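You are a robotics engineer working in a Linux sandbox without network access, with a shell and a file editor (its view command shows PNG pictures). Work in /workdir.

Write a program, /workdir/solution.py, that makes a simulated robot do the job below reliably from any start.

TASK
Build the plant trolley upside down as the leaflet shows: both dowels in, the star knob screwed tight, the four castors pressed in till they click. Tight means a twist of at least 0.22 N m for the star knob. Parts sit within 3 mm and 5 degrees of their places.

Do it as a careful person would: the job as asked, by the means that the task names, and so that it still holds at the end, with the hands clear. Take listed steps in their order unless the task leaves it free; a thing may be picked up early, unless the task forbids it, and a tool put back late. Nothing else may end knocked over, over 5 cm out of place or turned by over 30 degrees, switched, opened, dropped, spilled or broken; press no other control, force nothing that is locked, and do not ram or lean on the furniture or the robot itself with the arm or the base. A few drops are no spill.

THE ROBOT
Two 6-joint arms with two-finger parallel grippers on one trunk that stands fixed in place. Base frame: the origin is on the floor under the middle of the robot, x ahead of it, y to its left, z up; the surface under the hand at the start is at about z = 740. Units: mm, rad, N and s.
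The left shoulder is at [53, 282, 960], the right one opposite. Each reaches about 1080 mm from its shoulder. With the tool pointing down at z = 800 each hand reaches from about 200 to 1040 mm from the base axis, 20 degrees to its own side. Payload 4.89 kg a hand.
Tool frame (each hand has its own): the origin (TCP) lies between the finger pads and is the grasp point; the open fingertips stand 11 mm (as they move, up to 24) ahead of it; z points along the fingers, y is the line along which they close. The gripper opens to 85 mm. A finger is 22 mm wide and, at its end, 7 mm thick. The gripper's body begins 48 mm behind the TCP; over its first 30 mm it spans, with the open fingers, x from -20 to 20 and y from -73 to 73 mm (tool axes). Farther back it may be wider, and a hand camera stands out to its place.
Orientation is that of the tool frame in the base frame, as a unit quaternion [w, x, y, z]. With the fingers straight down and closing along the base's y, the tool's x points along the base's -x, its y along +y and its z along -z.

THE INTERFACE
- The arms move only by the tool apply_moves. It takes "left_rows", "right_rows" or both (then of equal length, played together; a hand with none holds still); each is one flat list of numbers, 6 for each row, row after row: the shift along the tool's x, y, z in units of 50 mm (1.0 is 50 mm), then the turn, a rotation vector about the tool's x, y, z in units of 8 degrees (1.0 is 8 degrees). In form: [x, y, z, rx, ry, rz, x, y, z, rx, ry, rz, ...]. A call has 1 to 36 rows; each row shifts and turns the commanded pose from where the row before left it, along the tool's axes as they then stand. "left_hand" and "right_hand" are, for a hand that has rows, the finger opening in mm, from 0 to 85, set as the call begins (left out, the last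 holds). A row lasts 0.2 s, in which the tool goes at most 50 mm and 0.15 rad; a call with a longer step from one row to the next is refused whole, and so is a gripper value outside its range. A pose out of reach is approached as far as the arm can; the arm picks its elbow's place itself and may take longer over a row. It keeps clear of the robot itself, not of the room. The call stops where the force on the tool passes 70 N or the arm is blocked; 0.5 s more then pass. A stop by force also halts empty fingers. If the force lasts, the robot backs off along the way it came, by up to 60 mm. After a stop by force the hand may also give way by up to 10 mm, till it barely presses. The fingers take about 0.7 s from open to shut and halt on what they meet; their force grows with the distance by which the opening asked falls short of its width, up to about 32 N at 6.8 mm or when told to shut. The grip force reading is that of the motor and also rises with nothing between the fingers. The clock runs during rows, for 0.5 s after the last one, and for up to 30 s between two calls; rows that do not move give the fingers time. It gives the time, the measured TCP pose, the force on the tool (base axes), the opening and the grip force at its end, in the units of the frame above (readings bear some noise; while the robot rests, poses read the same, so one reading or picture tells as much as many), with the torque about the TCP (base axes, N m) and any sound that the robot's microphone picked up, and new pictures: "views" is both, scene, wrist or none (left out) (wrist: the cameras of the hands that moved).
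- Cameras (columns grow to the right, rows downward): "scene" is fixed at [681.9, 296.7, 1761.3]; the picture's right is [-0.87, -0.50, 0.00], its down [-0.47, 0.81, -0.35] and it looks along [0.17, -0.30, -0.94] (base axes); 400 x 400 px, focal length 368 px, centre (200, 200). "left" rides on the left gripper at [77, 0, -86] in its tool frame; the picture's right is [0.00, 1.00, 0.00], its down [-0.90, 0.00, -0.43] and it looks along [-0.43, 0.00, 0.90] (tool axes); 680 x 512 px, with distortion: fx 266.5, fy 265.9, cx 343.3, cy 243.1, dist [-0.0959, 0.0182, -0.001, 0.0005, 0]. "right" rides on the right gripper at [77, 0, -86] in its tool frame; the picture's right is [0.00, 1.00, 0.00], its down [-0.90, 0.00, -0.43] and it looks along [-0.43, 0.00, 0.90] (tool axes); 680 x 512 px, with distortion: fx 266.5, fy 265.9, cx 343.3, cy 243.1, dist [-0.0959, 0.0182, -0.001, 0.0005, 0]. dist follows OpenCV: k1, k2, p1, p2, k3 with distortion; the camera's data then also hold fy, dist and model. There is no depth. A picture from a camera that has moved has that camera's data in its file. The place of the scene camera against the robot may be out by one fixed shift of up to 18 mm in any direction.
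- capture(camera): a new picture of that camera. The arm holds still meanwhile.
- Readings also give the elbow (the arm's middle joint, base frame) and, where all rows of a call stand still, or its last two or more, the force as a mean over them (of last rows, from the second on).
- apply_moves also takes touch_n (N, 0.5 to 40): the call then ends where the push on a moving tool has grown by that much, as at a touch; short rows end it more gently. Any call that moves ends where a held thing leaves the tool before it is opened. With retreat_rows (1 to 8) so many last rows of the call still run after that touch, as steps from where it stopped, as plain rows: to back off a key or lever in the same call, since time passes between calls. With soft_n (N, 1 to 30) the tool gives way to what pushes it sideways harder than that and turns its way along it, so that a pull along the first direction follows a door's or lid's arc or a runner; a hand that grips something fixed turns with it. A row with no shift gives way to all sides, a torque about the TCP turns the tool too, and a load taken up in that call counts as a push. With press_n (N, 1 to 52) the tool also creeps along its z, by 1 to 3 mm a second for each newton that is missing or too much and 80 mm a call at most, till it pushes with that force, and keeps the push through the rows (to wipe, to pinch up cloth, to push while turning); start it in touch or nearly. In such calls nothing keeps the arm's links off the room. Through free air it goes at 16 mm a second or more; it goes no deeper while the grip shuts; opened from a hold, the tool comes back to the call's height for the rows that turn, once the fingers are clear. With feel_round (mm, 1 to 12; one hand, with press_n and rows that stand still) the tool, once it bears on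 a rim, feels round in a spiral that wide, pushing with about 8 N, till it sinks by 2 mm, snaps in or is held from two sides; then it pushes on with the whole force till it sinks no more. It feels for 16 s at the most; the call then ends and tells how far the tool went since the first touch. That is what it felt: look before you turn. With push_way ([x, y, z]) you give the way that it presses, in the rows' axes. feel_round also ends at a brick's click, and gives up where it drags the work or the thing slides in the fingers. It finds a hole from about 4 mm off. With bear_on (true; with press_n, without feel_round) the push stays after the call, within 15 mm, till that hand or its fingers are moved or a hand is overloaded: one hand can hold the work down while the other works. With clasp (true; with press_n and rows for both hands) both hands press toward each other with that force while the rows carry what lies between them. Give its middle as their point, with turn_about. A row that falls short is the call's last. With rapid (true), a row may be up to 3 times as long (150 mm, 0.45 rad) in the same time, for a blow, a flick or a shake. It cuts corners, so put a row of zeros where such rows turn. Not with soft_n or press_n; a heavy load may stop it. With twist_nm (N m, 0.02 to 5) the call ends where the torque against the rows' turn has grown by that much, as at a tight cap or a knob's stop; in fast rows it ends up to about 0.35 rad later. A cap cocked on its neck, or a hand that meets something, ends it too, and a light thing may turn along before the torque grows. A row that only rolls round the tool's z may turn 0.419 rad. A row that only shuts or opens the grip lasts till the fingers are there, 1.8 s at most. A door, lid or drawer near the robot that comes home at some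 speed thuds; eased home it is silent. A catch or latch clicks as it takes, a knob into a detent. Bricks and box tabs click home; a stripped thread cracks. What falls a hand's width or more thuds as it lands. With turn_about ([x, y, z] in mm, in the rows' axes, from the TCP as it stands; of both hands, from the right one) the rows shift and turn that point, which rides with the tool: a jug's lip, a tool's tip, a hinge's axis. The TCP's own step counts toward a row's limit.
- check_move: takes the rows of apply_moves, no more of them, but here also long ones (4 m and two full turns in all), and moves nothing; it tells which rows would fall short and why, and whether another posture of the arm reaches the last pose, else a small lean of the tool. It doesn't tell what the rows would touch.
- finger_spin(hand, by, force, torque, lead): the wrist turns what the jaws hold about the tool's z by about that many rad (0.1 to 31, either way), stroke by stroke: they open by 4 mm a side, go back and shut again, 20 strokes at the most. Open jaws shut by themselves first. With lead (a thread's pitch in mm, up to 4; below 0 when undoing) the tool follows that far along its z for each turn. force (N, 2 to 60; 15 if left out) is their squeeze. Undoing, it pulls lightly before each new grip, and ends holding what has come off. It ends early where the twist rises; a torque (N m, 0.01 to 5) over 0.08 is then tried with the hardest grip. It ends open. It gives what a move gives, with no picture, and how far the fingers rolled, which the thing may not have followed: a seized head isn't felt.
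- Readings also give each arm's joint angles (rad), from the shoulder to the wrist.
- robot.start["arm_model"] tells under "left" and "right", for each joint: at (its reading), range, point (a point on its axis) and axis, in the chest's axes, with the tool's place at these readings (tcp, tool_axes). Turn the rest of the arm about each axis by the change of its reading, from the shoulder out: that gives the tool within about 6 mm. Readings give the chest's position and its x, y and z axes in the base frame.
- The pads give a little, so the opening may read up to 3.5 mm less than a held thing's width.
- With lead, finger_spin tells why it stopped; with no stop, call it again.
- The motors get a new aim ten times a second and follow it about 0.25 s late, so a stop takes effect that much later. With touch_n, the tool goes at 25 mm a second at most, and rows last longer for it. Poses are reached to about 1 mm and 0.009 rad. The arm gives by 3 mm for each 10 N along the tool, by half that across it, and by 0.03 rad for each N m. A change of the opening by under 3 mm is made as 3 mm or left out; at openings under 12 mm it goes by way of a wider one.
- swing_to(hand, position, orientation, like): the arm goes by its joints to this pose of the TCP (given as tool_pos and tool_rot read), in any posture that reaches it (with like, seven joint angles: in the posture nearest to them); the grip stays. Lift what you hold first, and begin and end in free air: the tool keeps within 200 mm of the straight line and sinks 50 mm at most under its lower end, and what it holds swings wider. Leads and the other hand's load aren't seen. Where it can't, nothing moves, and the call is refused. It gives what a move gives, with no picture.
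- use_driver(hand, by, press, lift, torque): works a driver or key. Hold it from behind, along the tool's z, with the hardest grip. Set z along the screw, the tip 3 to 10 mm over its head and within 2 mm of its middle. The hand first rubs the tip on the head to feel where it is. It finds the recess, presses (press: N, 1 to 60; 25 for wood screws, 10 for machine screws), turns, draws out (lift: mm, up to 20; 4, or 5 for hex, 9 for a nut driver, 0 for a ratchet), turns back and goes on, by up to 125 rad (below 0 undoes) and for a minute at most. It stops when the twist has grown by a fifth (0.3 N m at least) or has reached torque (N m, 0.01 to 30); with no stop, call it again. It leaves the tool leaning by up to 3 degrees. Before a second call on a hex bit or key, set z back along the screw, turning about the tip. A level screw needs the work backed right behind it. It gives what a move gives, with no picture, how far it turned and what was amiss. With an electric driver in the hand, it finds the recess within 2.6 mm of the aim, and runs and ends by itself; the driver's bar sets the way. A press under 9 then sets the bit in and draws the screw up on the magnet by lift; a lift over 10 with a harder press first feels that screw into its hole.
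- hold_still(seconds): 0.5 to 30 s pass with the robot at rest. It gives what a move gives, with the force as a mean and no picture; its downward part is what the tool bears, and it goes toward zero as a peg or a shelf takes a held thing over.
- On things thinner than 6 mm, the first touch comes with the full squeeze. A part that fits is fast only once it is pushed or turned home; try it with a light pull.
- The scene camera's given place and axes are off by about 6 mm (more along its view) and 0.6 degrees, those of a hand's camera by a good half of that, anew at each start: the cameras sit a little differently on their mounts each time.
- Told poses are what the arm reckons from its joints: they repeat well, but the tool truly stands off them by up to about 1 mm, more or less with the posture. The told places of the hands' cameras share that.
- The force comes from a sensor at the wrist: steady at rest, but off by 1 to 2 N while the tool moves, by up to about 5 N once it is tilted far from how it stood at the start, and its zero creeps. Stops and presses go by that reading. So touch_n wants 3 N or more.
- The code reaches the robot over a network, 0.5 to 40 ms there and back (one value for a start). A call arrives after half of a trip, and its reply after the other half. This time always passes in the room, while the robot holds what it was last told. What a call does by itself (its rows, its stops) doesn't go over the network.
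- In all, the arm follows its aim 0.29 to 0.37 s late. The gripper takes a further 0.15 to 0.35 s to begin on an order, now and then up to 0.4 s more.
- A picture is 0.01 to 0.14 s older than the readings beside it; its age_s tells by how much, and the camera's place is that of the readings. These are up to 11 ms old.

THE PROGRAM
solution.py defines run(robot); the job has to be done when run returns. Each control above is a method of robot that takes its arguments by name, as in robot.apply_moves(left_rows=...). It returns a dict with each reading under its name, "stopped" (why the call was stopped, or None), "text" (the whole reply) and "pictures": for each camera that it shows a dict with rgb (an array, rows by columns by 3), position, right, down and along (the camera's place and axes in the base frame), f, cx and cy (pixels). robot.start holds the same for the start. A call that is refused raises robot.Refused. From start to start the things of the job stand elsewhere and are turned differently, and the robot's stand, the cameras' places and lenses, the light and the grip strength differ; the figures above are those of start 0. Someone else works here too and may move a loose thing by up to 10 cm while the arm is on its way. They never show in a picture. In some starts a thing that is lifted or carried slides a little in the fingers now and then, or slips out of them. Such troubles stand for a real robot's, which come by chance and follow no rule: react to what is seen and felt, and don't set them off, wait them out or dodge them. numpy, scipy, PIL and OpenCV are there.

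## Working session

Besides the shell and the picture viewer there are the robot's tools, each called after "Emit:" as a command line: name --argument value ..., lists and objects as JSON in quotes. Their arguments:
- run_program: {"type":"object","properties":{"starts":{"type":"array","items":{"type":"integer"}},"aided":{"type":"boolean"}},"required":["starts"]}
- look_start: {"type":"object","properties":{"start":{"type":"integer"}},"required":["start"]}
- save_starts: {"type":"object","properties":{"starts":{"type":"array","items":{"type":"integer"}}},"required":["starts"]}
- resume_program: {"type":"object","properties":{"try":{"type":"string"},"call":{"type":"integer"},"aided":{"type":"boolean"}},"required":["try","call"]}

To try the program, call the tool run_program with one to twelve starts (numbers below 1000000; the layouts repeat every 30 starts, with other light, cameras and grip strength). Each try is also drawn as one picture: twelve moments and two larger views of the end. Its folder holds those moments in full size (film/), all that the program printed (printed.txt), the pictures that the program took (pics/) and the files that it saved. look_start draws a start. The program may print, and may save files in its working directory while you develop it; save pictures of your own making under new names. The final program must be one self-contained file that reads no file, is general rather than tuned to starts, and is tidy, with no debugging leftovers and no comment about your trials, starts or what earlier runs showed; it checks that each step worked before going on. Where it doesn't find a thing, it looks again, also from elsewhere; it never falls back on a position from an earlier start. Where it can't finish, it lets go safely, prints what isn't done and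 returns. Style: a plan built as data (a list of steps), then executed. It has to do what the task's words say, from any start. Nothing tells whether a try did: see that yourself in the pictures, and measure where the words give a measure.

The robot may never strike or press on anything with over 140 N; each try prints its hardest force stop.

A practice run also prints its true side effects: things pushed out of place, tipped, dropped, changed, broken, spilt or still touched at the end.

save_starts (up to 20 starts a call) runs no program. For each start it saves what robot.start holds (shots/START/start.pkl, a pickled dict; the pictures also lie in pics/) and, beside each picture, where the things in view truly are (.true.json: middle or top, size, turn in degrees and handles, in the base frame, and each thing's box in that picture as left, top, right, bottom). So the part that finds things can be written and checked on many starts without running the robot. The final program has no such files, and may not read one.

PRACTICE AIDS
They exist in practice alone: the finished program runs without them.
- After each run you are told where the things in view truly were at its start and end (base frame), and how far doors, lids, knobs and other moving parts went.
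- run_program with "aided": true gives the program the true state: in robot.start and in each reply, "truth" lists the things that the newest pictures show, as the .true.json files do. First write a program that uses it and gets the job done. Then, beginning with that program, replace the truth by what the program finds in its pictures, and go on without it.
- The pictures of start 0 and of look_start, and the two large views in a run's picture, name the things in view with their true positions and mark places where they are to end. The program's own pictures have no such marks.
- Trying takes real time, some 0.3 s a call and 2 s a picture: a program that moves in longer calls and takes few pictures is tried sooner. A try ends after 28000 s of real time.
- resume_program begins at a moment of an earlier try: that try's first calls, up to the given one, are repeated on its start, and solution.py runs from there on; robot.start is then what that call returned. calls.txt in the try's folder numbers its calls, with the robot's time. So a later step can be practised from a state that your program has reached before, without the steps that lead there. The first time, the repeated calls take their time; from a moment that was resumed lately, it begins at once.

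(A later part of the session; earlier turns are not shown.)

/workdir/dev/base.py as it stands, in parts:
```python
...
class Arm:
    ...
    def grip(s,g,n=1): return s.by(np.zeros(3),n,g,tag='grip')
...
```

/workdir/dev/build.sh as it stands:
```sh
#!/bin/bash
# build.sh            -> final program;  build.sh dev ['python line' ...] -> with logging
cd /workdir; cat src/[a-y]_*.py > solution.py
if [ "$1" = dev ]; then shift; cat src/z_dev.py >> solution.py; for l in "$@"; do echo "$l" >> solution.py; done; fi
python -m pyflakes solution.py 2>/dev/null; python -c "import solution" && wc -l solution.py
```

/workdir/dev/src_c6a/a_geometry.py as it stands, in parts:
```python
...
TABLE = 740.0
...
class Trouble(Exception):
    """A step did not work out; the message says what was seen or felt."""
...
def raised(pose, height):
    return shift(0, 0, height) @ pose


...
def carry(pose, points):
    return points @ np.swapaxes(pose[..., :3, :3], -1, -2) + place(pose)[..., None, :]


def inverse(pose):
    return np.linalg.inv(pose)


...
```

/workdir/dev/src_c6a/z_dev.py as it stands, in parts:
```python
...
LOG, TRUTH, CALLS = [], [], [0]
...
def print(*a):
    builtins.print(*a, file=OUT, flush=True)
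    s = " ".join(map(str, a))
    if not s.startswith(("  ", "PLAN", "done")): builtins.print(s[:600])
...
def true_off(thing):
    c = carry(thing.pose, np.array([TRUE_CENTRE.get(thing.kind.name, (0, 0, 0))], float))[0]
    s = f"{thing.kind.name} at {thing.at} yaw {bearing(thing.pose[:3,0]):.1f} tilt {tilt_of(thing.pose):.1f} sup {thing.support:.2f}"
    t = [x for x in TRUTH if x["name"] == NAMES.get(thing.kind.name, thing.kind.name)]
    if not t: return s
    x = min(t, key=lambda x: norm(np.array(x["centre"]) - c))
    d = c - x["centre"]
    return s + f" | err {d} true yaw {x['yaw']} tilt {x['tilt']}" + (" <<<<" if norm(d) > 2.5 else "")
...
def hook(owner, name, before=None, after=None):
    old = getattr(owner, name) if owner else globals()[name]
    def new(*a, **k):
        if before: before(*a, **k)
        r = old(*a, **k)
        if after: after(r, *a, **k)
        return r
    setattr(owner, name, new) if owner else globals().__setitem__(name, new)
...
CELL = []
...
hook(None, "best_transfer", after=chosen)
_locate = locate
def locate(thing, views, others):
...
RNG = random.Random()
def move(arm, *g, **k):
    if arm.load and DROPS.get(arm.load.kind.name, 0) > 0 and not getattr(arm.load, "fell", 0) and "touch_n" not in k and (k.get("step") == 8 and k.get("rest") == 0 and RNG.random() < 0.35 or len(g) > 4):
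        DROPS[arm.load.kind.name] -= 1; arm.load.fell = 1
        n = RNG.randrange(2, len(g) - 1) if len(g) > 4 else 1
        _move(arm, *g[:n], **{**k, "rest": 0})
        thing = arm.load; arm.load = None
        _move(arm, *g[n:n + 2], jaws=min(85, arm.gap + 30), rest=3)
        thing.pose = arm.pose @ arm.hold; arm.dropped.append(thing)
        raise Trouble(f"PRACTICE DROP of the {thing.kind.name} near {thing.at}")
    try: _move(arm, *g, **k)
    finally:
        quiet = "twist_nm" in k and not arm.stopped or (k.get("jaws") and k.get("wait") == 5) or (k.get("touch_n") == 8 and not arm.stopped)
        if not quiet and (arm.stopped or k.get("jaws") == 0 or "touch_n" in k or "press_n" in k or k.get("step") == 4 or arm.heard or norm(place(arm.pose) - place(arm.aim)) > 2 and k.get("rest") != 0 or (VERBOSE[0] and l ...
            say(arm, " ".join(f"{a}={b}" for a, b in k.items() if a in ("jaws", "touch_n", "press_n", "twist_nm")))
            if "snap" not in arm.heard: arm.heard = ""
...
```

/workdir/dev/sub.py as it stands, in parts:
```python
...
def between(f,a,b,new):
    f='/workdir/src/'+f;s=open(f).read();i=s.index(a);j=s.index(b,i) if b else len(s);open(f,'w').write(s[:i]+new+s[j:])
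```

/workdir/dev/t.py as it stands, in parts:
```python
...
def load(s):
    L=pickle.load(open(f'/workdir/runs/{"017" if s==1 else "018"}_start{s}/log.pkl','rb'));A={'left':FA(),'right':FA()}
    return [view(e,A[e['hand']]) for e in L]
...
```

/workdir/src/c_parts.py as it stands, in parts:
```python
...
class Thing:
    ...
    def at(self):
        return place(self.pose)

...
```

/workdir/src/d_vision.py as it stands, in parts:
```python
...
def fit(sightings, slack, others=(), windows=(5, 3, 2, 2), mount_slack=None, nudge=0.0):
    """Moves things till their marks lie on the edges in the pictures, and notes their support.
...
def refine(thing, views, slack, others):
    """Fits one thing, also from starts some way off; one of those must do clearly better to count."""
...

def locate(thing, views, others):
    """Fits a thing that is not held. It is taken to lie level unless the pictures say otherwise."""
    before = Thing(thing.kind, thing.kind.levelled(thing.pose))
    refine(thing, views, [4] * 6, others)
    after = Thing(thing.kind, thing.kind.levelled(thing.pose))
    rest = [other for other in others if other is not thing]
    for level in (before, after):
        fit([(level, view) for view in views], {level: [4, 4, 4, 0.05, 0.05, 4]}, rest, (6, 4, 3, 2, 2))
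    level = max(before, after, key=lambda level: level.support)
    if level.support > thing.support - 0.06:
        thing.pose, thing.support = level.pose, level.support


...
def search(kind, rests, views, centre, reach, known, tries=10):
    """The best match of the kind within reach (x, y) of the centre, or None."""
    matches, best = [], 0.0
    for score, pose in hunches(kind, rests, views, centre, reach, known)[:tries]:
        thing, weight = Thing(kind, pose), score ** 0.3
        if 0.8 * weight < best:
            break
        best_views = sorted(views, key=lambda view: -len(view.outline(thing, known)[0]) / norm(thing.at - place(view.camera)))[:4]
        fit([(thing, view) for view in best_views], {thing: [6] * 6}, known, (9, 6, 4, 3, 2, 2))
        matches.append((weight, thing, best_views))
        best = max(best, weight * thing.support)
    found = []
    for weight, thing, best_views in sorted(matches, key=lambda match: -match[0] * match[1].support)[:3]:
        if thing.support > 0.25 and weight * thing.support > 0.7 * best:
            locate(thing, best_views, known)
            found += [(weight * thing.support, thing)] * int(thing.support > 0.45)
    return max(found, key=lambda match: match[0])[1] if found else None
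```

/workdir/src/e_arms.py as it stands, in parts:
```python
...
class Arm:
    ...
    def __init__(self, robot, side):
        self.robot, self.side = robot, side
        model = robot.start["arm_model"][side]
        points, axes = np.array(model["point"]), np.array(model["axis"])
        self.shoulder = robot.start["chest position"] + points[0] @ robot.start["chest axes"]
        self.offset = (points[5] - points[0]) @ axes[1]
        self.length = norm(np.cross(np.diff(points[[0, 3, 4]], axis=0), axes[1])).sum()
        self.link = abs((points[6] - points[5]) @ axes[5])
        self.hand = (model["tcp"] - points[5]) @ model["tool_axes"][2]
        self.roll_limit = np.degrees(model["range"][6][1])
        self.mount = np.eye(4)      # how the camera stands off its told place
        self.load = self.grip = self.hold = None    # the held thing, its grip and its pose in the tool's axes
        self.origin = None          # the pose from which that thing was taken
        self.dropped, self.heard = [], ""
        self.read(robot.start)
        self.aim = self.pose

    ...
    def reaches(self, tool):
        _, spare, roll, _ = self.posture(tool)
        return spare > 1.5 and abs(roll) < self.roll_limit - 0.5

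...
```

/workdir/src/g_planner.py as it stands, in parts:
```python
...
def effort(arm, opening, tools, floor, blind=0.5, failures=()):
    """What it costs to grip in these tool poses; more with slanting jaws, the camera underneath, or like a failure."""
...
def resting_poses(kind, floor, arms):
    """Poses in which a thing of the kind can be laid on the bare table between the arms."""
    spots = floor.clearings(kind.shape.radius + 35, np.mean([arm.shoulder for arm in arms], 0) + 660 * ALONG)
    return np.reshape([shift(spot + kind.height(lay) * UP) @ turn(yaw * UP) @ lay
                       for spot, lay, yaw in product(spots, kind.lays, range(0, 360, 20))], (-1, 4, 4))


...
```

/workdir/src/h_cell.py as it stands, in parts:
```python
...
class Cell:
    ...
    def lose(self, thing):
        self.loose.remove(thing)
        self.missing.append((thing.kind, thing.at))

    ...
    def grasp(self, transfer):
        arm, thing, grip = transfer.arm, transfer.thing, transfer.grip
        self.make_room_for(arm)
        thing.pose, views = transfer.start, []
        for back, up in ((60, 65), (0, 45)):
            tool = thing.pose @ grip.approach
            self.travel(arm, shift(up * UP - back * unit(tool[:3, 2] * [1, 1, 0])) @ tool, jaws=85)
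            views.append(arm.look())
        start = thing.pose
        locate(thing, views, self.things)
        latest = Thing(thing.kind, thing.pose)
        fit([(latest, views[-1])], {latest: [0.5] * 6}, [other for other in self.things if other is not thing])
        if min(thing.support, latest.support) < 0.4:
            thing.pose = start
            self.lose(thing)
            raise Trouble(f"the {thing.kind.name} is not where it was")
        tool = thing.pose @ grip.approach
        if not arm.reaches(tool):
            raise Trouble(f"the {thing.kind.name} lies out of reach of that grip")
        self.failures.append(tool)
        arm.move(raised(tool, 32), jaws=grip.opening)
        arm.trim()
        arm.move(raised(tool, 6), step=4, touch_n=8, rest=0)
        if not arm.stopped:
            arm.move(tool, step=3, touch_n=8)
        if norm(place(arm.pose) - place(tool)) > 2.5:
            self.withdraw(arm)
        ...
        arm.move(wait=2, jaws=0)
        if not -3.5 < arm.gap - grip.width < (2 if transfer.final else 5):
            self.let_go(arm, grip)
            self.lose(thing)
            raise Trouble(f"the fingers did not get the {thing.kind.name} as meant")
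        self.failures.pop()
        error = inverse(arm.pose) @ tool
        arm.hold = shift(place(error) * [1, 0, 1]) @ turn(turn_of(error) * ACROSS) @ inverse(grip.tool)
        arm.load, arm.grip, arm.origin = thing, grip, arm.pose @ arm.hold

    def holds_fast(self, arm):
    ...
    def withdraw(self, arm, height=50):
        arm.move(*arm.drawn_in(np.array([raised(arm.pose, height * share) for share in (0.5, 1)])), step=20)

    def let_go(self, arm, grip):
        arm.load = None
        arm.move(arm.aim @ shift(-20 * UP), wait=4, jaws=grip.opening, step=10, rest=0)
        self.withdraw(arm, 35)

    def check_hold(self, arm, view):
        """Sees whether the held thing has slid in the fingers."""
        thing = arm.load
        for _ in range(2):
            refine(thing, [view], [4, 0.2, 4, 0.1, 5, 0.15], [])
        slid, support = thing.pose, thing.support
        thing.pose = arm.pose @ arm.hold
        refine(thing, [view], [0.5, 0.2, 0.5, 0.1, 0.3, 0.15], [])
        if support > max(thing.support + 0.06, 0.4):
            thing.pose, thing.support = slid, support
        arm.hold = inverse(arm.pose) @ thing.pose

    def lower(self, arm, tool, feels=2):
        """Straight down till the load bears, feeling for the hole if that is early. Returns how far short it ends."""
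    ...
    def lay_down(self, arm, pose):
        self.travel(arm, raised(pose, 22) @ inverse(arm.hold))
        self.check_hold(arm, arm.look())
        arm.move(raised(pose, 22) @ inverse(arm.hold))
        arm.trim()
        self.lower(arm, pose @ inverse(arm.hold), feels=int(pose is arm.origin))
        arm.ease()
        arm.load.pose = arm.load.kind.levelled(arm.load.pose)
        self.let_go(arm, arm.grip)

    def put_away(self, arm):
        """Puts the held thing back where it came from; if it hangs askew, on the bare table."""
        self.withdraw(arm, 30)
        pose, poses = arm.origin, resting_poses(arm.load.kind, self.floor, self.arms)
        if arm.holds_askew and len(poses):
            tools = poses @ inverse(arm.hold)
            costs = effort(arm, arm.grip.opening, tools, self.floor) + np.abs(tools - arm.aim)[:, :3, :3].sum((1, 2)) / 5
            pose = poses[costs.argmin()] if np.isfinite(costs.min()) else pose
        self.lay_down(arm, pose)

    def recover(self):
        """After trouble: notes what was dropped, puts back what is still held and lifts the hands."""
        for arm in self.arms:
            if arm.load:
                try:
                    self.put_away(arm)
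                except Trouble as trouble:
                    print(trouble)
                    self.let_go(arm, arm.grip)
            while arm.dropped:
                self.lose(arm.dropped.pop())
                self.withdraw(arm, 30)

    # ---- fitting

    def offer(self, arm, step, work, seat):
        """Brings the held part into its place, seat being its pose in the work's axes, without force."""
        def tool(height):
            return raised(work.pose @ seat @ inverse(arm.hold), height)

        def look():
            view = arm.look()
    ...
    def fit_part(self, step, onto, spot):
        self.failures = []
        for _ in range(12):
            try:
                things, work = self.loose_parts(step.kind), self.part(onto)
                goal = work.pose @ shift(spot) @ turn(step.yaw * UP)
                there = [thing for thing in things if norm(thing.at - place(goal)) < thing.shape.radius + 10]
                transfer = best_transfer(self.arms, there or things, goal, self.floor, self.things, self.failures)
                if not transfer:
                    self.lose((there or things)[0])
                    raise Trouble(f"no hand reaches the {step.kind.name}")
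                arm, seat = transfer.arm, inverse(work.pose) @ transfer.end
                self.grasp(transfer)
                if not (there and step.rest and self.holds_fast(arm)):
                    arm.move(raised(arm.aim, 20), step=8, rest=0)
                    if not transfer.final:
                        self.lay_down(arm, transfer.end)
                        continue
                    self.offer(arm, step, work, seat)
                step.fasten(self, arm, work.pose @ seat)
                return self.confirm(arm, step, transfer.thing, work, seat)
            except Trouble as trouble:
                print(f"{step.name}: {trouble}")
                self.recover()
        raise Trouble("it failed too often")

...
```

```bash
cd /workdir && python - <<'E'
from dev.sub import *
sub("d_vision.py", '''def locate(thing''', '''def mistaken(thing, views, slack, others):
    """Whether one of its lookalike poses explains clearly more of the pictures. The thing is then given that pose."""
    before = thing.pose
    refine(thing, views, slack, others)
    start, results = thing.pose, [((thing.support - 0.32) * thing.shown, before)]
    for lookalike in thing.kind.lookalikes:
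        thing.pose = start @ lookalike
        fit([(thing, view) for view in views], {thing: slack}, others, (5, 3, 2))
        if carry(thing.pose, thing.shape.points)[:, 2].min() > TABLE - 5:
            results.append(((thing.support - 0.4) * thing.shown, thing.pose))
    pose = thing.pose = max(results, key=lambda result: result[0])[1]
    return pose is not before


def locate(thing''')
sub("d_vision.py", '''            locate(thing, best_views, known)
''', '''            mistaken(thing, best_views, [4] * 6, known)
            locate(thing, best_views, known)
''')
sub("h_cell.py", '''        start = thing.pose
        locate(thing, views, self.things)
''', '''        start, surprise = thing.pose, mistaken(thing, views, [4] * 6, self.things)
        locate(thing, views, self.things)
''')
sub("h_cell.py", '''        if not arm.reaches(tool):
            raise Trouble(f"the {thing.kind.name} lies out of reach of that grip")''', '''        if surprise or not arm.reaches(tool):
            raise Trouble(f"the {thing.kind.name} does not lie as that grip needs it")''')
sub("h_cell.py", '''        arm.load, arm.grip, arm.origin = thing, grip, arm.pose @ arm.hold
''', '''        arm.load, arm.grip = thing, grip
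''')
sub("e_arms.py", '''        self.origin = None          # the pose from which that thing was taken
''', '')
between("h_cell.py", '''        thing = arm.load
        for _ in range(2):''', '''        refine(thing, [view], [0.5''', '''        thing, slack = arm.load, [4, 0.2, 4, 0.1, 5, 0.15]
        mistaken(thing, [view], slack, [])
        held = thing.pose
        for _ in range(2):
            refine(thing, [view], slack, [])
        slid, support = thing.pose, thing.support
        thing.pose = held
''')
sub("h_cell.py", "feels=int(pose is arm.origin))", "feels=0)")
between("h_cell.py", "    def put_away(self", "    # ---- fitting", '''    def put_away(self, arm):
        """Lays the held thing on the bare table, with as little turning of the hand as may be."""
        self.withdraw(arm, 30)
        poses = resting_poses(arm.load.kind, self.floor, self.arms)
        tools = poses @ inverse(arm.hold)
        costs = effort(arm, arm.grip.opening, tools, self.floor) + np.abs(tools - arm.aim)[:, :3, :3].sum((1, 2)) / 5
        if not np.isfinite(costs).any():
            raise Trouble(f"there is no clear place for the {arm.load.kind.name}")
        self.lay_down(arm, poses[costs.argmin()])

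    def set_down_here(self, arm):
        """Lowers the held thing till it bears on something, and lets go."""
        self.lower(arm, raised(arm.aim, TABLE - arm.load.at[2]), feels=0)
        self.let_go(arm, arm.grip)

    def recover(self):
        """After trouble: puts down what is still held, notes what was dropped and lifts the hands."""
        for arm in self.arms:
            for put_down in (self.put_away, self.set_down_here):
                try:
                    if arm.load:
                        put_down(arm)
                except Trouble as trouble:
                    print(trouble)
            while arm.dropped:
                self.lose(arm.dropped.pop())
                self.withdraw(arm, 30)

''')
sub("h_cell.py", "for _ in range(12):", "for _ in range(16):")
E
grep -n "origin" src/*; dev/build.sh dev
```

```text
src/c_parts.py:44:    """A kind of part. Its origin is the middle of its coloured pieces, and z is up once it is fitted."""
1560 solution.py
```

```bash
cd /workdir && python - <<'E'
from dev.sub import *
between("d_vision.py", '''    before = thing.pose
    refine(thing, views, slack, others)
    start, results''', '''    pose = thing.pose = max(''', '''    def merit(chance):
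        sunk = carry(thing.pose, thing.shape.points)[:, 2].min() < TABLE - 5
        return -np.inf if sunk else (thing.support - chance) * thing.shown

    before = thing.pose
    refine(thing, views, slack, others)
    start, results = thing.pose, [(merit(0.32), before)]
    for lookalike in thing.kind.lookalikes:
        thing.pose = start @ lookalike
        fit([(thing, view) for view in views], {thing: slack}, others, (5, 3, 2))
        results.append((merit(0.4), thing.pose))
''')
sub("z_dev.py", '''def move(arm, *g, **k):
''', '''CHANCE = 1.0
def move(arm, *g, **k):
    if arm.load and not hasattr(arm.load, "fell"): arm.load.fell = RNG.random() > CHANCE
''')
sub("z_dev.py", '''_locate = locate''', '''hook(None, "mistaken", after=lambda r, t, *a: r and CELL and t in CELL[0].things and print(f"  v{len(LOG)-1} MISTAKEN ->", true_off(t)))
_locate = locate''')
E
dev/build.sh dev 'DROPS.update({"dowel":2,"lower batten":1,"upper batten":1,"star knob":1,"castor":2})' 'CHANCE=0.55'
```

```text
1568 solution.py
```

Emit:
run_program --starts '[24,26,27,28,29,30]' --aided true

```text
start 24: the program ran to its end; ended at 1372 s after 611 calls; force stops 1, the hardest at 70 N; side effects: none; picture: runs/029_start24/film.png
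truly, at the start (base frame, mm): lower batten middle [935.0, 302.0, 774.0], turned 0.0 degrees; upper batten middle [935.0, 388.0, 774.0], turned 0.0 degrees; locating dowel middle [840.0, 230.0, 768.0], turned -90.0 degrees; locating dowel middle [900.0, 230.0, 768.0], turned -90.0 degrees; star knob middle [850.0, -130.0, 766.0], turned 0.0 degrees; stem castor middle [845.0, -224.0, 790.0], turned -90.0 degrees; stem castor middle [845.0, -309.0, 790.0], turned -90.0 degrees; stem castor middle [925.0, -224.0, 790.0], turned -90.0 degrees; stem castor middle [925.0, -309.0, 790.0], turned -90.0 degrees
truly, at the end (base frame, mm): lower batten middle [964.0, 40.0, 779.0], turned -93.0 degrees; upper batten middle [964.0, 40.0, 779.0], turned -2.0 degrees; locating dowel middle [967.0, 100.0, 773.0], turned -116.0 degrees; locating dowel middle [962.0, -20.0, 773.0], turned -106.0 degrees; star knob middle [965.0, 40.0, 799.0], turned -7.0 degrees; stem castor middle [958.0, -68.0, 806.0], turned -93.0 degrees; stem castor middle [871.0, 39.0, 806.0], turned -37.0 degrees; stem castor middle [1071.0, 32.0, 806.0], turned -33.0 degrees; stem castor middle [963.0, 134.0, 806.0], turned -137.0 degrees; seat cover middle [962.0, -519.0, 798.0], its own corners [[832.0, -636.0, 799.0], [1080.0, -641.0, 799.0], [1087.0, -409.0, 799.0], [839.0, -404.0, 799.0]], 100% lying open; stool seat board middle [960.0, -520.0, 789.0], turned 0.0 degrees
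truly, parts that move: island right top drawer slides from 0 (shut) to 351 (open) mm: 0 at the start, 0 to 0 on the way, 0 at the end; first panel cam turns from 0 (shut) to 170 (open) degrees: -0 at the start, -0 to -0 on the way, -0 at the end; first runner screw slides from 0 (shut) to 10 (open) mm: 0 at the start, 0 to 0 on the way, 0 at the end
put in the dowels: PRACTICE DROP of the dowel near [911.1 158.  803.8]
put in the dowels: PRACTICE DROP of the dowel near [900.  230.8 789.4]
lay the lower batten over stud and dowels: PRACTICE DROP of the lower batten near [956.2 170.6 813.1]
lay the upper batten across it: PRACTICE DROP of the upper batten near [932.6 402.2 790.2]
lay the upper batten across it: the upper batten is not where it was
screw the star knob tight: PRACTICE DROP of the star knob near [ 849.9 -129.   790.9]
press in the castors: PRACTICE DROP of the castor near [978.5 -30.1 862.5]
press in the castors: PRACTICE DROP of the castor near [ 764.8 -180.1  812.1]
press in the castors: the castor slipped out of the fingers
press in the castors: the castor does not lie as that grip needs it
press in the castors: the castor is not where it was
calls 611 views 122 cpu 224

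start 26: the program ran to its end; ended at 1106 s after 476 calls; force stops 0; side effects: none; picture: runs/029_start26/film.png
truly, at the start (base frame, mm): lower batten middle [935.0, 302.0, 774.0], turned 0.0 degrees; upper batten middle [935.0, 388.0, 774.0], turned 0.0 degrees; locating dowel middle [840.0, 230.0, 768.0], turned -90.0 degrees; locating dowel middle [900.0, 230.0, 768.0], turned -90.0 degrees; star knob middle [850.0, -130.0, 766.0], turned 0.0 degrees; stem castor middle [845.0, -224.0, 790.0], turned -90.0 degrees; stem castor middle [845.0, -309.0, 790.0], turned -90.0 degrees; stem castor middle [925.0, -224.0, 790.0], turned -90.0 degrees; stem castor middle [925.0, -309.0, 790.0], turned -90.0 degrees
truly, at the end (base frame, mm): lower batten middle [965.0, 40.0, 779.0], turned -91.0 degrees; upper batten middle [965.0, 40.0, 779.0], turned 0.0 degrees; locating dowel middle [965.0, 100.0, 773.0], turned -76.0 degrees; star knob middle [964.0, 41.0, 799.0], turned -7.0 degrees; stem castor middle [862.0, 32.0, 806.0], turned -110.0 degrees; stem castor middle [1072.0, 35.0, 806.0], turned -30.0 degrees; stem castor middle [960.0, 134.0, 806.0], turned -136.0 degrees; stem castor middle [963.0, -69.0, 806.0], turned -95.0 degrees; seat cover middle [962.0, -519.0, 798.0], its own corners [[832.0, -636.0, 799.0], [1080.0, -641.0, 799.0], [1087.0, -409.0, 799.0], [839.0, -404.0, 799.0]], 100% lying open; stool seat board middle [960.0, -520.0, 789.0], turned 0.0 degrees
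truly, parts that move: island right top drawer slides from 0 (shut) to 351 (open) mm: 0 at the start, 0 to 0 on the way, 0 at the end
put in the dowels: PRACTICE DROP of the dowel near [840.2 230.3 788.5]
press in the castors: PRACTICE DROP of the castor near [ 902.8 -142.7  834.2]
press in the castors: PRACTICE DROP of the castor near [ 844.5 -310.6  823.8]
calls 476 views 87 cpu 150

start 27: the program ran to its end; ended at 1041 s after 474 calls; force stops 0; side effects: none; picture: runs/029_start27/film.png
truly, at the start (base frame, mm): lower batten middle [935.0, 302.0, 774.0], turned 0.0 degrees; upper batten middle [935.0, 388.0, 774.0], turned 0.0 degrees; locating dowel middle [840.0, 230.0, 768.0], turned -90.0 degrees; locating dowel middle [900.0, 230.0, 768.0], turned -90.0 degrees; star knob middle [850.0, -130.0, 766.0], turned 0.0 degrees; stem castor middle [845.0, -224.0, 790.0], turned -90.0 degrees; stem castor middle [845.0, -309.0, 790.0], turned -90.0 degrees; stem castor middle [925.0, -224.0, 790.0], turned -90.0 degrees; stem castor middle [925.0, -309.0, 790.0], turned -90.0 degrees; seat cover middle [962.0, -519.0, 798.0], its own corners [[832.0, -636.0, 799.0], [1080.0, -641.0, 799.0], [1087.0, -409.0, 799.0], [839.0, -404.0, 799.0]], 100% lying open; stool seat board middle [960.0, -520.0, 789.0], turned 0.0 degrees
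truly, at the end (base frame, mm): lower batten middle [965.0, 40.0, 779.0], turned -91.0 degrees; upper batten middle [965.0, 40.0, 779.0], turned -2.0 degrees; locating dowel middle [966.0, 100.0, 773.0], turned -113.0 degrees; star knob middle [964.0, 40.0, 799.0], turned -4.0 degrees; stem castor middle [1072.0, 33.0, 806.0], turned -31.0 degrees; stem castor middle [870.0, 49.0, 806.0], turned 52.0 degrees; stem castor middle [961.0, 134.0, 806.0], turned -136.0 degrees; stem castor middle [970.0, -64.0, 806.0], turned -27.0 degrees; seat cover middle [962.0, -519.0, 798.0], its own corners [[832.0, -636.0, 799.0], [1080.0, -641.0, 799.0], [1087.0, -409.0, 799.0], [839.0, -404.0, 799.0]], 100% lying open; stool seat board middle [960.0, -520.0, 789.0], turned 0.0 degrees
truly, parts that move: island right top drawer slides from 0 (shut) to 351 (open) mm: 0 at the start, 0 to 0 on the way, 0 at the end
put in the dowels: PRACTICE DROP of the dowel near [936.  133.9 808.4]
put in the dowels: PRACTICE DROP of the dowel near [900.7 230.  786.4]
press in the castors: PRACTICE DROP of the castor near [ 953.6 -114.7  860.1]
press in the castors: PRACTICE DROP of the castor near [ 938.1 -142.7  857.7]
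calls 474 views 88 cpu 145

start 28: the program ran to its end; ended at 2390 s after 864 calls; force stops 0; side effects: none; picture: runs/029_start28/film.png
truly, at the start (base frame, mm): lower batten middle [935.0, 302.0, 774.0], turned 0.0 degrees; upper batten middle [935.0, 388.0, 774.0], turned 0.0 degrees; locating dowel middle [840.0, 230.0, 768.0], turned -90.0 degrees; locating dowel middle [900.0, 230.0, 768.0], turned -90.0 degrees; star knob middle [850.0, -130.0, 766.0], turned 0.0 degrees; stem castor middle [845.0, -224.0, 790.0], turned -90.0 degrees; stem castor middle [845.0, -309.0, 790.0], turned -90.0 degrees; stem castor middle [925.0, -224.0, 790.0], turned -90.0 degrees; stem castor middle [925.0, -309.0, 790.0], turned -90.0 degrees
truly, at the end (base frame, mm): lower batten middle [965.0, 39.0, 779.0], turned -92.0 degrees; upper batten middle [965.0, 40.0, 779.0], turned -3.0 degrees; locating dowel middle [963.0, -20.0, 773.0], turned -107.0 degrees; star knob middle [965.0, 40.0, 799.0], turned 54.0 degrees; stem castor middle [961.0, -69.0, 806.0], turned -92.0 degrees; stem castor middle [792.0, -207.0, 760.0], turned -159.0 degrees; stem castor middle [963.0, 133.0, 806.0], turned -138.0 degrees; stem castor middle [1073.0, 31.0, 806.0], turned -32.0 degrees; seat cover middle [962.0, -519.0, 798.0], its own corners [[832.0, -636.0, 799.0], [1080.0, -641.0, 799.0], [1087.0, -409.0, 799.0], [839.0, -404.0, 799.0]], 100% lying open; stool seat board middle [960.0, -520.0, 789.0], turned 0.0 degrees
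truly, parts that move: island right top drawer slides from 0 (shut) to 351 (open) mm: 0 at the start, 0 to 0 on the way, 0 at the end
lay the lower batten over stud and dowels: PRACTICE DROP of the lower batten near [948.5 230.8 803.4]
lay the upper batten across it: the upper batten slipped out of the fingers
lay the upper batten across it: PRACTICE DROP of the upper batten near [932.7 409.  793.2]
lay the upper batten across it: the upper batten does not lie as that grip needs it
screw the star knob tight: PRACTICE DROP of the star knob near [887.7 -34.2 814.9]
press in the castors: PRACTICE DROP of the castor near [942.6 -86.4 844.5]
press in the castors: PRACTICE DROP of the castor near [ 775.7 -159.1  812.7]
press in the castors: the castor is not where it was
press in the castors: the castor is not where it was
press in the castors: the castor is not where it was
press in the castors: no castor is to be seen
press in the castors: no castor is to be seen
press in the castors: no castor is to be seen
press in the castors: the castor is not where it was
press in the castors: the castor is not where it was
press in the castors: the castor is not where it was
press in the castors: the castor is not where it was
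press in the castors: no castor is to be seen
press in the castors: no castor is to be seen
press in the castors: no castor is to be seen
press in the castors: the castor is not where it was
press in the castors: the castor is not where it was
press in the castors: no castor is to be seen
press in the castors: the fingers did not get the castor as meant
stopped: it failed too often; not done: press in the castors
calls 864 views 240 cpu 765

start 29: the program ran to its end; ended at 1464 s after 631 calls; force stops 0; side effects: none; picture: runs/029_start29/film.png
truly, at the start (base frame, mm): lower batten middle [935.0, 302.0, 774.0], turned 0.0 degrees; upper batten middle [935.0, 388.0, 774.0], turned 0.0 degrees; locating dowel middle [840.0, 230.0, 768.0], turned -90.0 degrees; locating dowel middle [900.0, 230.0, 768.0], turned -90.0 degrees; star knob middle [850.0, -130.0, 766.0], turned 0.0 degrees; stem castor middle [845.0, -224.0, 790.0], turned -90.0 degrees; stem castor middle [845.0, -309.0, 790.0], turned -90.0 degrees; stem castor middle [925.0, -224.0, 790.0], turned -90.0 degrees; stem castor middle [925.0, -309.0, 790.0], turned -90.0 degrees
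truly, at the end (base frame, mm): lower batten middle [966.0, 40.0, 779.0], turned -91.0 degrees; upper batten middle [966.0, 40.0, 779.0], turned -2.0 degrees; locating dowel middle [967.0, 101.0, 773.0], turned -92.0 degrees; locating dowel middle [964.0, -19.0, 773.0], turned -100.0 degrees; star knob middle [965.0, 40.0, 799.0], turned -8.0 degrees; stem castor middle [972.0, -62.0, 806.0], turned -13.0 degrees; stem castor middle [874.0, 45.0, 806.0], turned 11.0 degrees; stem castor middle [962.0, 134.0, 806.0], turned -133.0 degrees; stem castor middle [1073.0, 33.0, 806.0], turned -31.0 degrees; seat cover middle [962.0, -519.0, 798.0], its own corners [[832.0, -636.0, 799.0], [1080.0, -641.0, 799.0], [1087.0, -409.0, 799.0], [839.0, -404.0, 799.0]], 100% lying open; stool seat board middle [960.0, -520.0, 789.0], turned 0.0 degrees
truly, parts that move: island right top drawer slides from 0 (shut) to 351 (open) mm: 0 at the start, 0 to 0 on the way, 0 at the end
put in the dowels: PRACTICE DROP of the dowel near [936.3 134.1 808.6]
put in the dowels: the dowel slipped out of the fingers
lay the upper batten across it: PRACTICE DROP of the upper batten near [921.3  74.3 828.3]
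press in the castors: PRACTICE DROP of the castor near [980.4 -29.6 863.2]
press in the castors: the castor slipped out of the fingers
press in the castors: the left arm met something on its way
press in the castors: PRACTICE DROP of the castor near [ 924.8 -312.6  823.2]
press in the castors: the castor slipped out of the fingers
calls 631 views 124 cpu 243

start 30: the program ran to its end; ended at 2085 s after 837 calls; force stops 0; side effects: none; picture: runs/029_start30/film.png
truly, at the start (base frame, mm): lower batten middle [935.0, 302.0, 774.0], turned 0.0 degrees; upper batten middle [935.0, 388.0, 774.0], turned 0.0 degrees; locating dowel middle [840.0, 230.0, 768.0], turned -90.0 degrees; locating dowel middle [900.0, 230.0, 768.0], turned -90.0 degrees; star knob middle [850.0, -130.0, 766.0], turned 0.0 degrees; stem castor middle [845.0, -224.0, 790.0], turned -90.0 degrees; stem castor middle [845.0, -309.0, 790.0], turned -90.0 degrees; stem castor middle [925.0, -224.0, 790.0], turned -90.0 degrees; stem castor middle [925.0, -309.0, 790.0], turned -90.0 degrees
truly, at the end (base frame, mm): lower batten middle [966.0, 40.0, 779.0], turned -91.0 degrees; upper batten middle [966.0, 40.0, 779.0], turned -2.0 degrees; locating dowel middle [967.0, 99.0, 773.0], turned -105.0 degrees; star knob middle [965.0, 40.0, 799.0], turned -6.0 degrees; stem castor middle [1073.0, 32.0, 806.0], turned -32.0 degrees; stem castor middle [959.0, -67.0, 806.0], turned -123.0 degrees; stem castor middle [894.0, 90.0, 783.0], turned -95.0 degrees; stem castor middle [962.0, 134.0, 806.0], turned -136.0 degrees; seat cover middle [962.0, -519.0, 798.0], its own corners [[832.0, -636.0, 799.0], [1080.0, -641.0, 799.0], [1087.0, -409.0, 799.0],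 [839.0, -404.0, 799.0]], 100% lying open; stool seat board middle [960.0, -520.0, 789.0], turned 0.0 degrees
truly, parts that move: island right top drawer slides from 0 (shut) to 351 (open) mm: 0 at the start, 0 to 0 on the way, 0 at the end
put in the dowels: PRACTICE DROP of the dowel near [911.7 156.8 802.7]
put in the dowels: PRACTICE DROP of the dowel near [928.2  43.4 804.1]
lay the upper batten across it: the upper batten does not lie as that grip needs it
lay the upper batten across it: the upper batten does not lie as that grip needs it
lay the upper batten across it: the upper batten does not lie as that grip needs it
lay the upper batten across it: the upper batten does not lie as that grip needs it
lay the upper batten across it: PRACTICE DROP of the upper batten near [927.9 258.2 808.2]
screw the star knob tight: PRACTICE DROP of the star knob near [913.2  28.7 831.2]
press in the castors: PRACTICE DROP of the castor near [927.7 101.8 861.8]
press in the castors: the castor did not click
press in the castors: the castor is not where it was
press in the castors: no castor is to be seen
press in the castors: no castor is to be seen
press in the castors: no castor is to be seen
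press in the castors: no castor is to be seen
press in the castors: no castor is to be seen
press in the castors: no castor is to be seen
press in the castors: no castor is to be seen
press in the castors: no castor is to be seen
press in the castors: no castor is to be seen
press in the castors: no castor is to be seen
press in the castors: no castor is to be seen
press in the castors: no castor is to be seen
press in the castors: no castor is to be seen
press in the castors: no castor is to be seen
press in the castors: no castor is to be seen
press in the castors: no castor is to be seen
stopped: it failed too often; not done: press in the castors
calls 837 views 234 cpu 513
```

```bash
cd /workdir && cat > dev/lg.sh <<'E'
#!/bin/bash
# lg.sh run pattern before after
grep -v " work d" /workdir/runs/$1/dev.txt | sed -e 's/the force on the tool changed.*/TOUCH/' -e 's/er\[[^]]*\] //' -e 's/ play 20.0//' -e 's/; the commanded.*//' | cut -c1-${5:-190} | grep -m${6:-1} -B$3 -A$4 -E "$2"
E
chmod +x dev/lg.sh; echo 24; dev/lg.sh 029_start24 "70 N|passed|limit" 8 6; echo 29;  dev/lg.sh 029_start29 "met something on" 6 5; echo 30; dev/lg.sh 029_start30 "does not lie" 3 16;  dev/lg.sh 029_start30 "did not click" 16 4
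```

```text
24
  [505 1156s] r jaws=0 p[1020.4  -45.6  798.6] e[ 0.  -0.3  0.9] F[ 2.  -0.7  2.7]  gap 40.0 spare 9 roll 169  
  v102 MISTAKEN -> castor at [718.6   0.3 774.5] yaw 29.9 tilt 92.8 sup 0.30 | err [3.2 5.5 0.3] true yaw -99.0 tilt 91 <<<<
  v102 hold d[-15.9  -6.   27.4 107.2 113.7  82.5] castor at [718.6   0.2 774.4] yaw 29.8 tilt 92.8 sup 0.57 | err [3.2 5.5 0.2] true yaw -99.0 tilt 91 <<<<
  [509 1164s] r  p[714.9   3.  779.3] e[-3.7 -3.6 19.6] F[ 1.3 -1.3 -0.1]  gap 40.0 spare -0 roll 149  
  [510 1165s] r  p[714.8   2.9 778.8] e[-3.8 -3.7 19.1] F[ 1.  -1.3 -0.6]  gap 40.0 spare -0 roll 149  
  [511 1166s] r  p[713.8   2.2 778.8] e[-4.8 -4.3 19.1] F[ 1.3 -1.1 -0.3]  gap 40.0 spare 0 roll 149  
  [512 1167s] r touch_n=5 p[714.9   2.8 779.5] e[-3.7 -3.8 44.8] F[ 1.1 -1.1 -0.1]  gap 40.0 spare 0 roll 149  
  [513 1169s] r  p[687.2 -21.3 774.9] e[-31.5 -27.9  -4.1] F[10.3  5.8 19.3]  gap 40.0 spare 43 roll 150  
  [515 1175s] r  p[675.8 -17.1 762.6] e[0. 0. 0.] F[-0.6 -0.7  4.1]  gap 62.1 spare 299 roll 152 the force on the tool passed its limit at 70 N (the readings are from after the stop); the 
PLAN castor [681.3 -34.3 765.6] left cost 0.06 w 23 gc 0.1 askew 0 | az 136 lean 3 cam -0.1 spare 148 roll 163 -> [969.2 -67.3 819.4] az -42 lean 55 cam 0.8 spare 60 roll 164 
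  [516 1180s] r jaws=None p[ 621.7 -461.1 1027.8] e[ 1.7 -1.2 -2.4] F[ 1.1 -0.7  0.1]  gap 61.1 spare 342 roll 147  
  v104 MISTAKEN -> castor at [681.2 -34.9 766.1] yaw 137.2 tilt 165.6 sup 0.02 | err [ 99.3 -10.5  25.2] true yaw -78.0 tilt 94 <<<<
  v104 located castor at [680.2 -34.2 765.4] yaw 138.3 tilt 102.0 sup 0.02 | err [104.1 -15.1  12.9] true yaw -78.0 tilt 94 <<<<
press in the castors: the castor is not where it was
  [523 1198s] r jaws=85 p[567.2 -27.4 921.1] e[-0.9 -0.5 -2.5] F[ 1.3 -0.6  0.9]  gap 85.1 spare 354 roll 148  
29
  [341 819s] r touch_n=5 p[ 635.4 -153.3  775.4] e[0. 0. 0.] F[0.6 0.3 1. ]  gap 22.9 spare 303 roll 69 TOUCH
PLAN castor [ 634.4 -157.6  760.7] left cost 0.66 w 23 gc 0.1 askew 0 | az -100 lean 2 cam 0.0 spare 120 roll 115 -> [1075.4   32.2  819. ] az -32 lean 60 cam 0.9 spare 9 roll 168 
  v63 located castor at [ 634.7 -155.3  760.5] yaw -93.9 tilt 52.8 sup 0.73 | err [1.1 0.2 0.4] true yaw -95.0 tilt 55
  [354 846s] l jaws=0 p[ 635.2 -146.1  776.2] e[0.2 0.7 0.6] F[-0.6 -0.9  0. ]  gap 22.9 spare 152 roll 114  
press in the castors: the castor slipped out of the fingers
  [357 852s] l jaws=None p[628.1 229.8 953. ] e[0. 0. 0.] F[-0.7 -1.6  0.1]  gap 0.0 spare 345 roll 137 the held thing left the tool
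press in the castors: the left arm met something on its way
PLAN castor [ 924.2 -311.4  803.8] right cost 3.85 w 23 gc 0.7 askew 0 | az 8 lean 0 cam 0.0 spare 51 roll -89 -> [720.    0.  759.8] az 100 lean 58 cam 0.8 spare 199 roll -83 LAY DOWN
  v69 located castor at [ 924.4 -312.4  803. ] yaw -90.9 tilt 0.0 sup 0.71 | err [-0.5 -1.2 -0.1] true yaw -90.0 tilt 0
  [379 912s] r jaws=0 p[ 925.2 -312.   812.7] e[ 0.8  0.4 -0.2] F[-0.3  0.4 -0.3]  gap 23.2 spare 50 roll -89  
press in the castors: PRACTICE DROP of the castor near [ 924.8 -312.6  823.2]
PLAN castor [ 924.2 -311.5  803.6] right cost 3.76 w 23 gc 0.7 askew 0 | az 22 lean 0 cam 0.0 spare 51 roll -88 -> [720.    0.  759.8] az 100 lean 58 cam 0.8 spare 199 roll -83 LAY DOWN
30
PLAN upper batten [934.8 388.4 775.1] left cost 0.60 w 40 gc 0.3 askew 18 | az 18 lean 40 cam 0.6 spare 223 roll -170 -> [965.2  40.2 779. ] az 0 lean 40 cam 0.6 spare 108 roll -165 
  v40 MISTAKEN -> upper batten at [934.5 388.4 774.6] yaw 0.0 tilt 0.0 sup 0.53 | err [-0.5  0.4  0.6] true yaw 0.0 tilt 0
  v40 located upper batten at [934.5 388.4 774.5] yaw 0.0 tilt 0.0 sup 0.97 | err [-0.5  0.4  0.5] true yaw 0.0 tilt 0
lay the upper batten across it: the upper batten does not lie as that grip needs it
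PLAN upper batten [934.5 388.4 774.5] left cost 0.47 w 40 gc 0.3 askew 18 | az 18 lean 40 cam 0.6 spare 224 roll -170 -> [965.2  40.2 779. ] az 0 lean 40 cam 0.6 spare 108 roll -165 
  v42 MISTAKEN -> upper batten at [934.5 388.1 774.8] yaw 0.0 tilt 0.1 sup 0.48 | err [-0.5  0.1  0.8] true yaw 0.0 tilt 0
  v42 located upper batten at [934.4 388.1 774.7] yaw 0.0 tilt 0.0 sup 0.97 | err [-0.6  0.1  0.7] true yaw 0.0 tilt 0
lay the upper batten across it: the upper batten does not lie as that grip needs it
PLAN upper batten [934.4 388.1 774.7] left cost 0.47 w 40 gc 0.3 askew 18 | az 18 lean 40 cam 0.6 spare 224 roll -170 -> [965.2  40.2 779. ] az 0 lean 40 cam 0.6 spare 108 roll -165 
  v44 MISTAKEN -> upper batten at [934.4 388.2 774.8] yaw 0.0 tilt 0.2 sup 0.48 | err [-0.6  0.2  0.8] true yaw 0.0 tilt 0
  v44 located upper batten at [934.4 388.2 774.7] yaw 0.0 tilt 0.0 sup 0.97 | err [-0.6  0.2  0.7] true yaw 0.0 tilt 0
lay the upper batten across it: the upper batten does not lie as that grip needs it
PLAN upper batten [934.4 388.2 774.7] left cost 0.47 w 40 gc 0.3 askew 18 | az 18 lean 40 cam 0.6 spare 224 roll -170 -> [965.2  40.2 779. ] az 0 lean 40 cam 0.6 spare 108 roll -165 
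  v46 MISTAKEN -> upper batten at [934.6 388.4 774.8] yaw 0.0 tilt 0.3 sup 0.49 | err [-0.4  0.4  0.8] true yaw 0.0 tilt 0
  v46 located upper batten at [934.5 388.4 774.6] yaw 0.0 tilt 0.0 sup 0.96 | err [-0.5  0.4  0.6] true yaw 0.0 tilt 0
lay the upper batten across it: the upper batten does not lie as that grip needs it
PLAN upper batten [934.5 388.4 774.6] left cost 0.47 w 40 gc 0.3 askew 18 | az 18 lean 40 cam 0.6 spare 224 roll -170 -> [965.2  40.2 779. ] az 0 lean 40 cam 0.6 spare 108 roll -165 
  v48 located upper batten at [934.3 388.3 774.7] yaw 0.0 tilt 0.0 sup 0.97 | err [-0.7  0.3  0.7] true yaw 0.0 tilt 0
  [177 330s] l jaws=0 p[885.1 387.5 795.2] e[-0.2 -0.7  2.3] F[-0.9 -0.7  1.9]  gap 40.0 spare 224 roll -169  
lay the upper batten across it: PRACTICE DROP of the upper batten near [927.9 258.2 808.2]
  v89 hold d[-2.9  0.3  2.5 -0.  -4.3 -0.1] castor at [ 955.  -115.4  853.3] yaw -97.4 tilt 4.4 sup 0.77 | err [ 0.2 -2.1  1. ] true yaw -97.0 tilt 0
  v90 hold d[ 0.1 -0.4  0.  -0.   0.  -0.1] castor at [961.3 -70.5 840.5] yaw -97.0 tilt 0.0 sup 0.72 | err [ 0.5 -1.2  0.4] true yaw -97.0 tilt 4
  [463 998s] r touch_n=5 p[959.2 -80.2 842.2] e[0. 0. 0.] F[-2.   0.6 -1.7]  gap 22.9 spare 38 roll -103 TOUCH
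  [465 1016s] r press_n=8 p[959.6 -84.1 840.1] e[ 0.4 -3.9 -0.1] F[-0.5  0.7  4.6]  gap 23.3 spare 43 roll -105  
  v91 hold d[-0.1  0.2 -0.5  0.  -0.  -0. ] castor at [ 955.5 -116.5  858.3] yaw -96.8 tilt 0.2 sup 0.74 | err [-0.2 -3.2  0.2] true yaw -97.0 tilt 11 <<<<
  v92 hold d[ 0. -0. -0.  0.  0. -0.] castor at [960.1 -71.5 840.8] yaw -97.2 tilt 0.3 sup 0.68 | err [ 0.3 -3.3  0.7] true yaw -97.0 tilt 11 <<<<
  [474 1029s] r touch_n=5 p[959.3 -80.2 840.4] e[0. 0. 0.] F[-2.2  0.5 -1.7]  gap 22.9 spare 39 roll -104 TOUCH
  [476 1047s] r press_n=8 p[955.1 -82.3 834.8] e[-4.2 -2.2 -3.6] F[-1.6 -4.   4.3]  gap 23.3 spare 53 roll -109  
  [477 1048s] r touch_n=5 p[954.8 -81.2 834.7] e[0. 0. 0.] F[-2.8  0.2 -2.1]  gap 23.3 spare 53 roll -109 TOUCH
  [479 1064s] r press_n=8 p[954.7 -77.6 824.5] e[0. 0. 0.] F[-2.8  0.5 -0.7]  gap 22.9 spare 41 roll -103 it sank and bears again, or is held from two sides
  [480 1065s] r  p[955.2 -79.7 819. ] e[ 0.5 -2.1 11. ] F[-4.2 -4.2  7.5]  gap 22.9 spare 41 roll -102  
  [481 1067s] r  p[955.7 -79.1 817.6] e[ 1.  -1.5 19.2] F[-8.  -3.  21.9]  gap 23.3 spare 42 roll -102  
  [482 1068s] r  p[955.  -77.7 821.6] e[ 0.3 -0.1  4.5] F[-1.9 -0.8 -3. ]  gap 23.3 spare 41 roll -103  
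  [483 1070s] r  p[955.1 -77.4 826.5] e[0.4 0.2 4.9] F[-2.  -0.2 -3.8]  gap 22.9 spare 41 roll -103  
  [484 1071s] r  p[955.1 -77.5 830.2] e[0.4 0.1 4.7] F[-2.3  0.1 -3.4]  gap 22.9 spare 41 roll -103  
  [485 1072s] r  p[955.2 -77.4 825.9] e[0.5 0.2 4.3] F[-3.3  0.  -3.1]  gap 22.9 spare 41 roll -103  
press in the castors: the castor did not click
  [486 1074s] r  p[955.6 -77.4 860.6] e[0.4 0.  4.7] F[-2.5 -0.1 -3.3]  gap 22.9 spare 40 roll -103  
  v93 MISTAKEN -> castor at [717.3 -99.8 785.9] yaw -99.8 tilt 57.0 sup 0.35 | err [0.6 0.6 2.9] true yaw -100.0 tilt 49 <<<<
  v93 hold d[-11.7  -0.1   0.2   0.3  45.4   0.1] castor at [717.3 -99.8 785.9] yaw -99.7 tilt 56.9 sup 0.70 | err [0.6 0.6 2.9] true yaw -100.0 tilt 49 <<<<
  [489 1080s] r  p[718.7 -91.3 786.1] e[-0.5 -0.6  8. ] F[ 1.9 -2.4  1.7]  gap 22.9 spare 0 roll -154  
```

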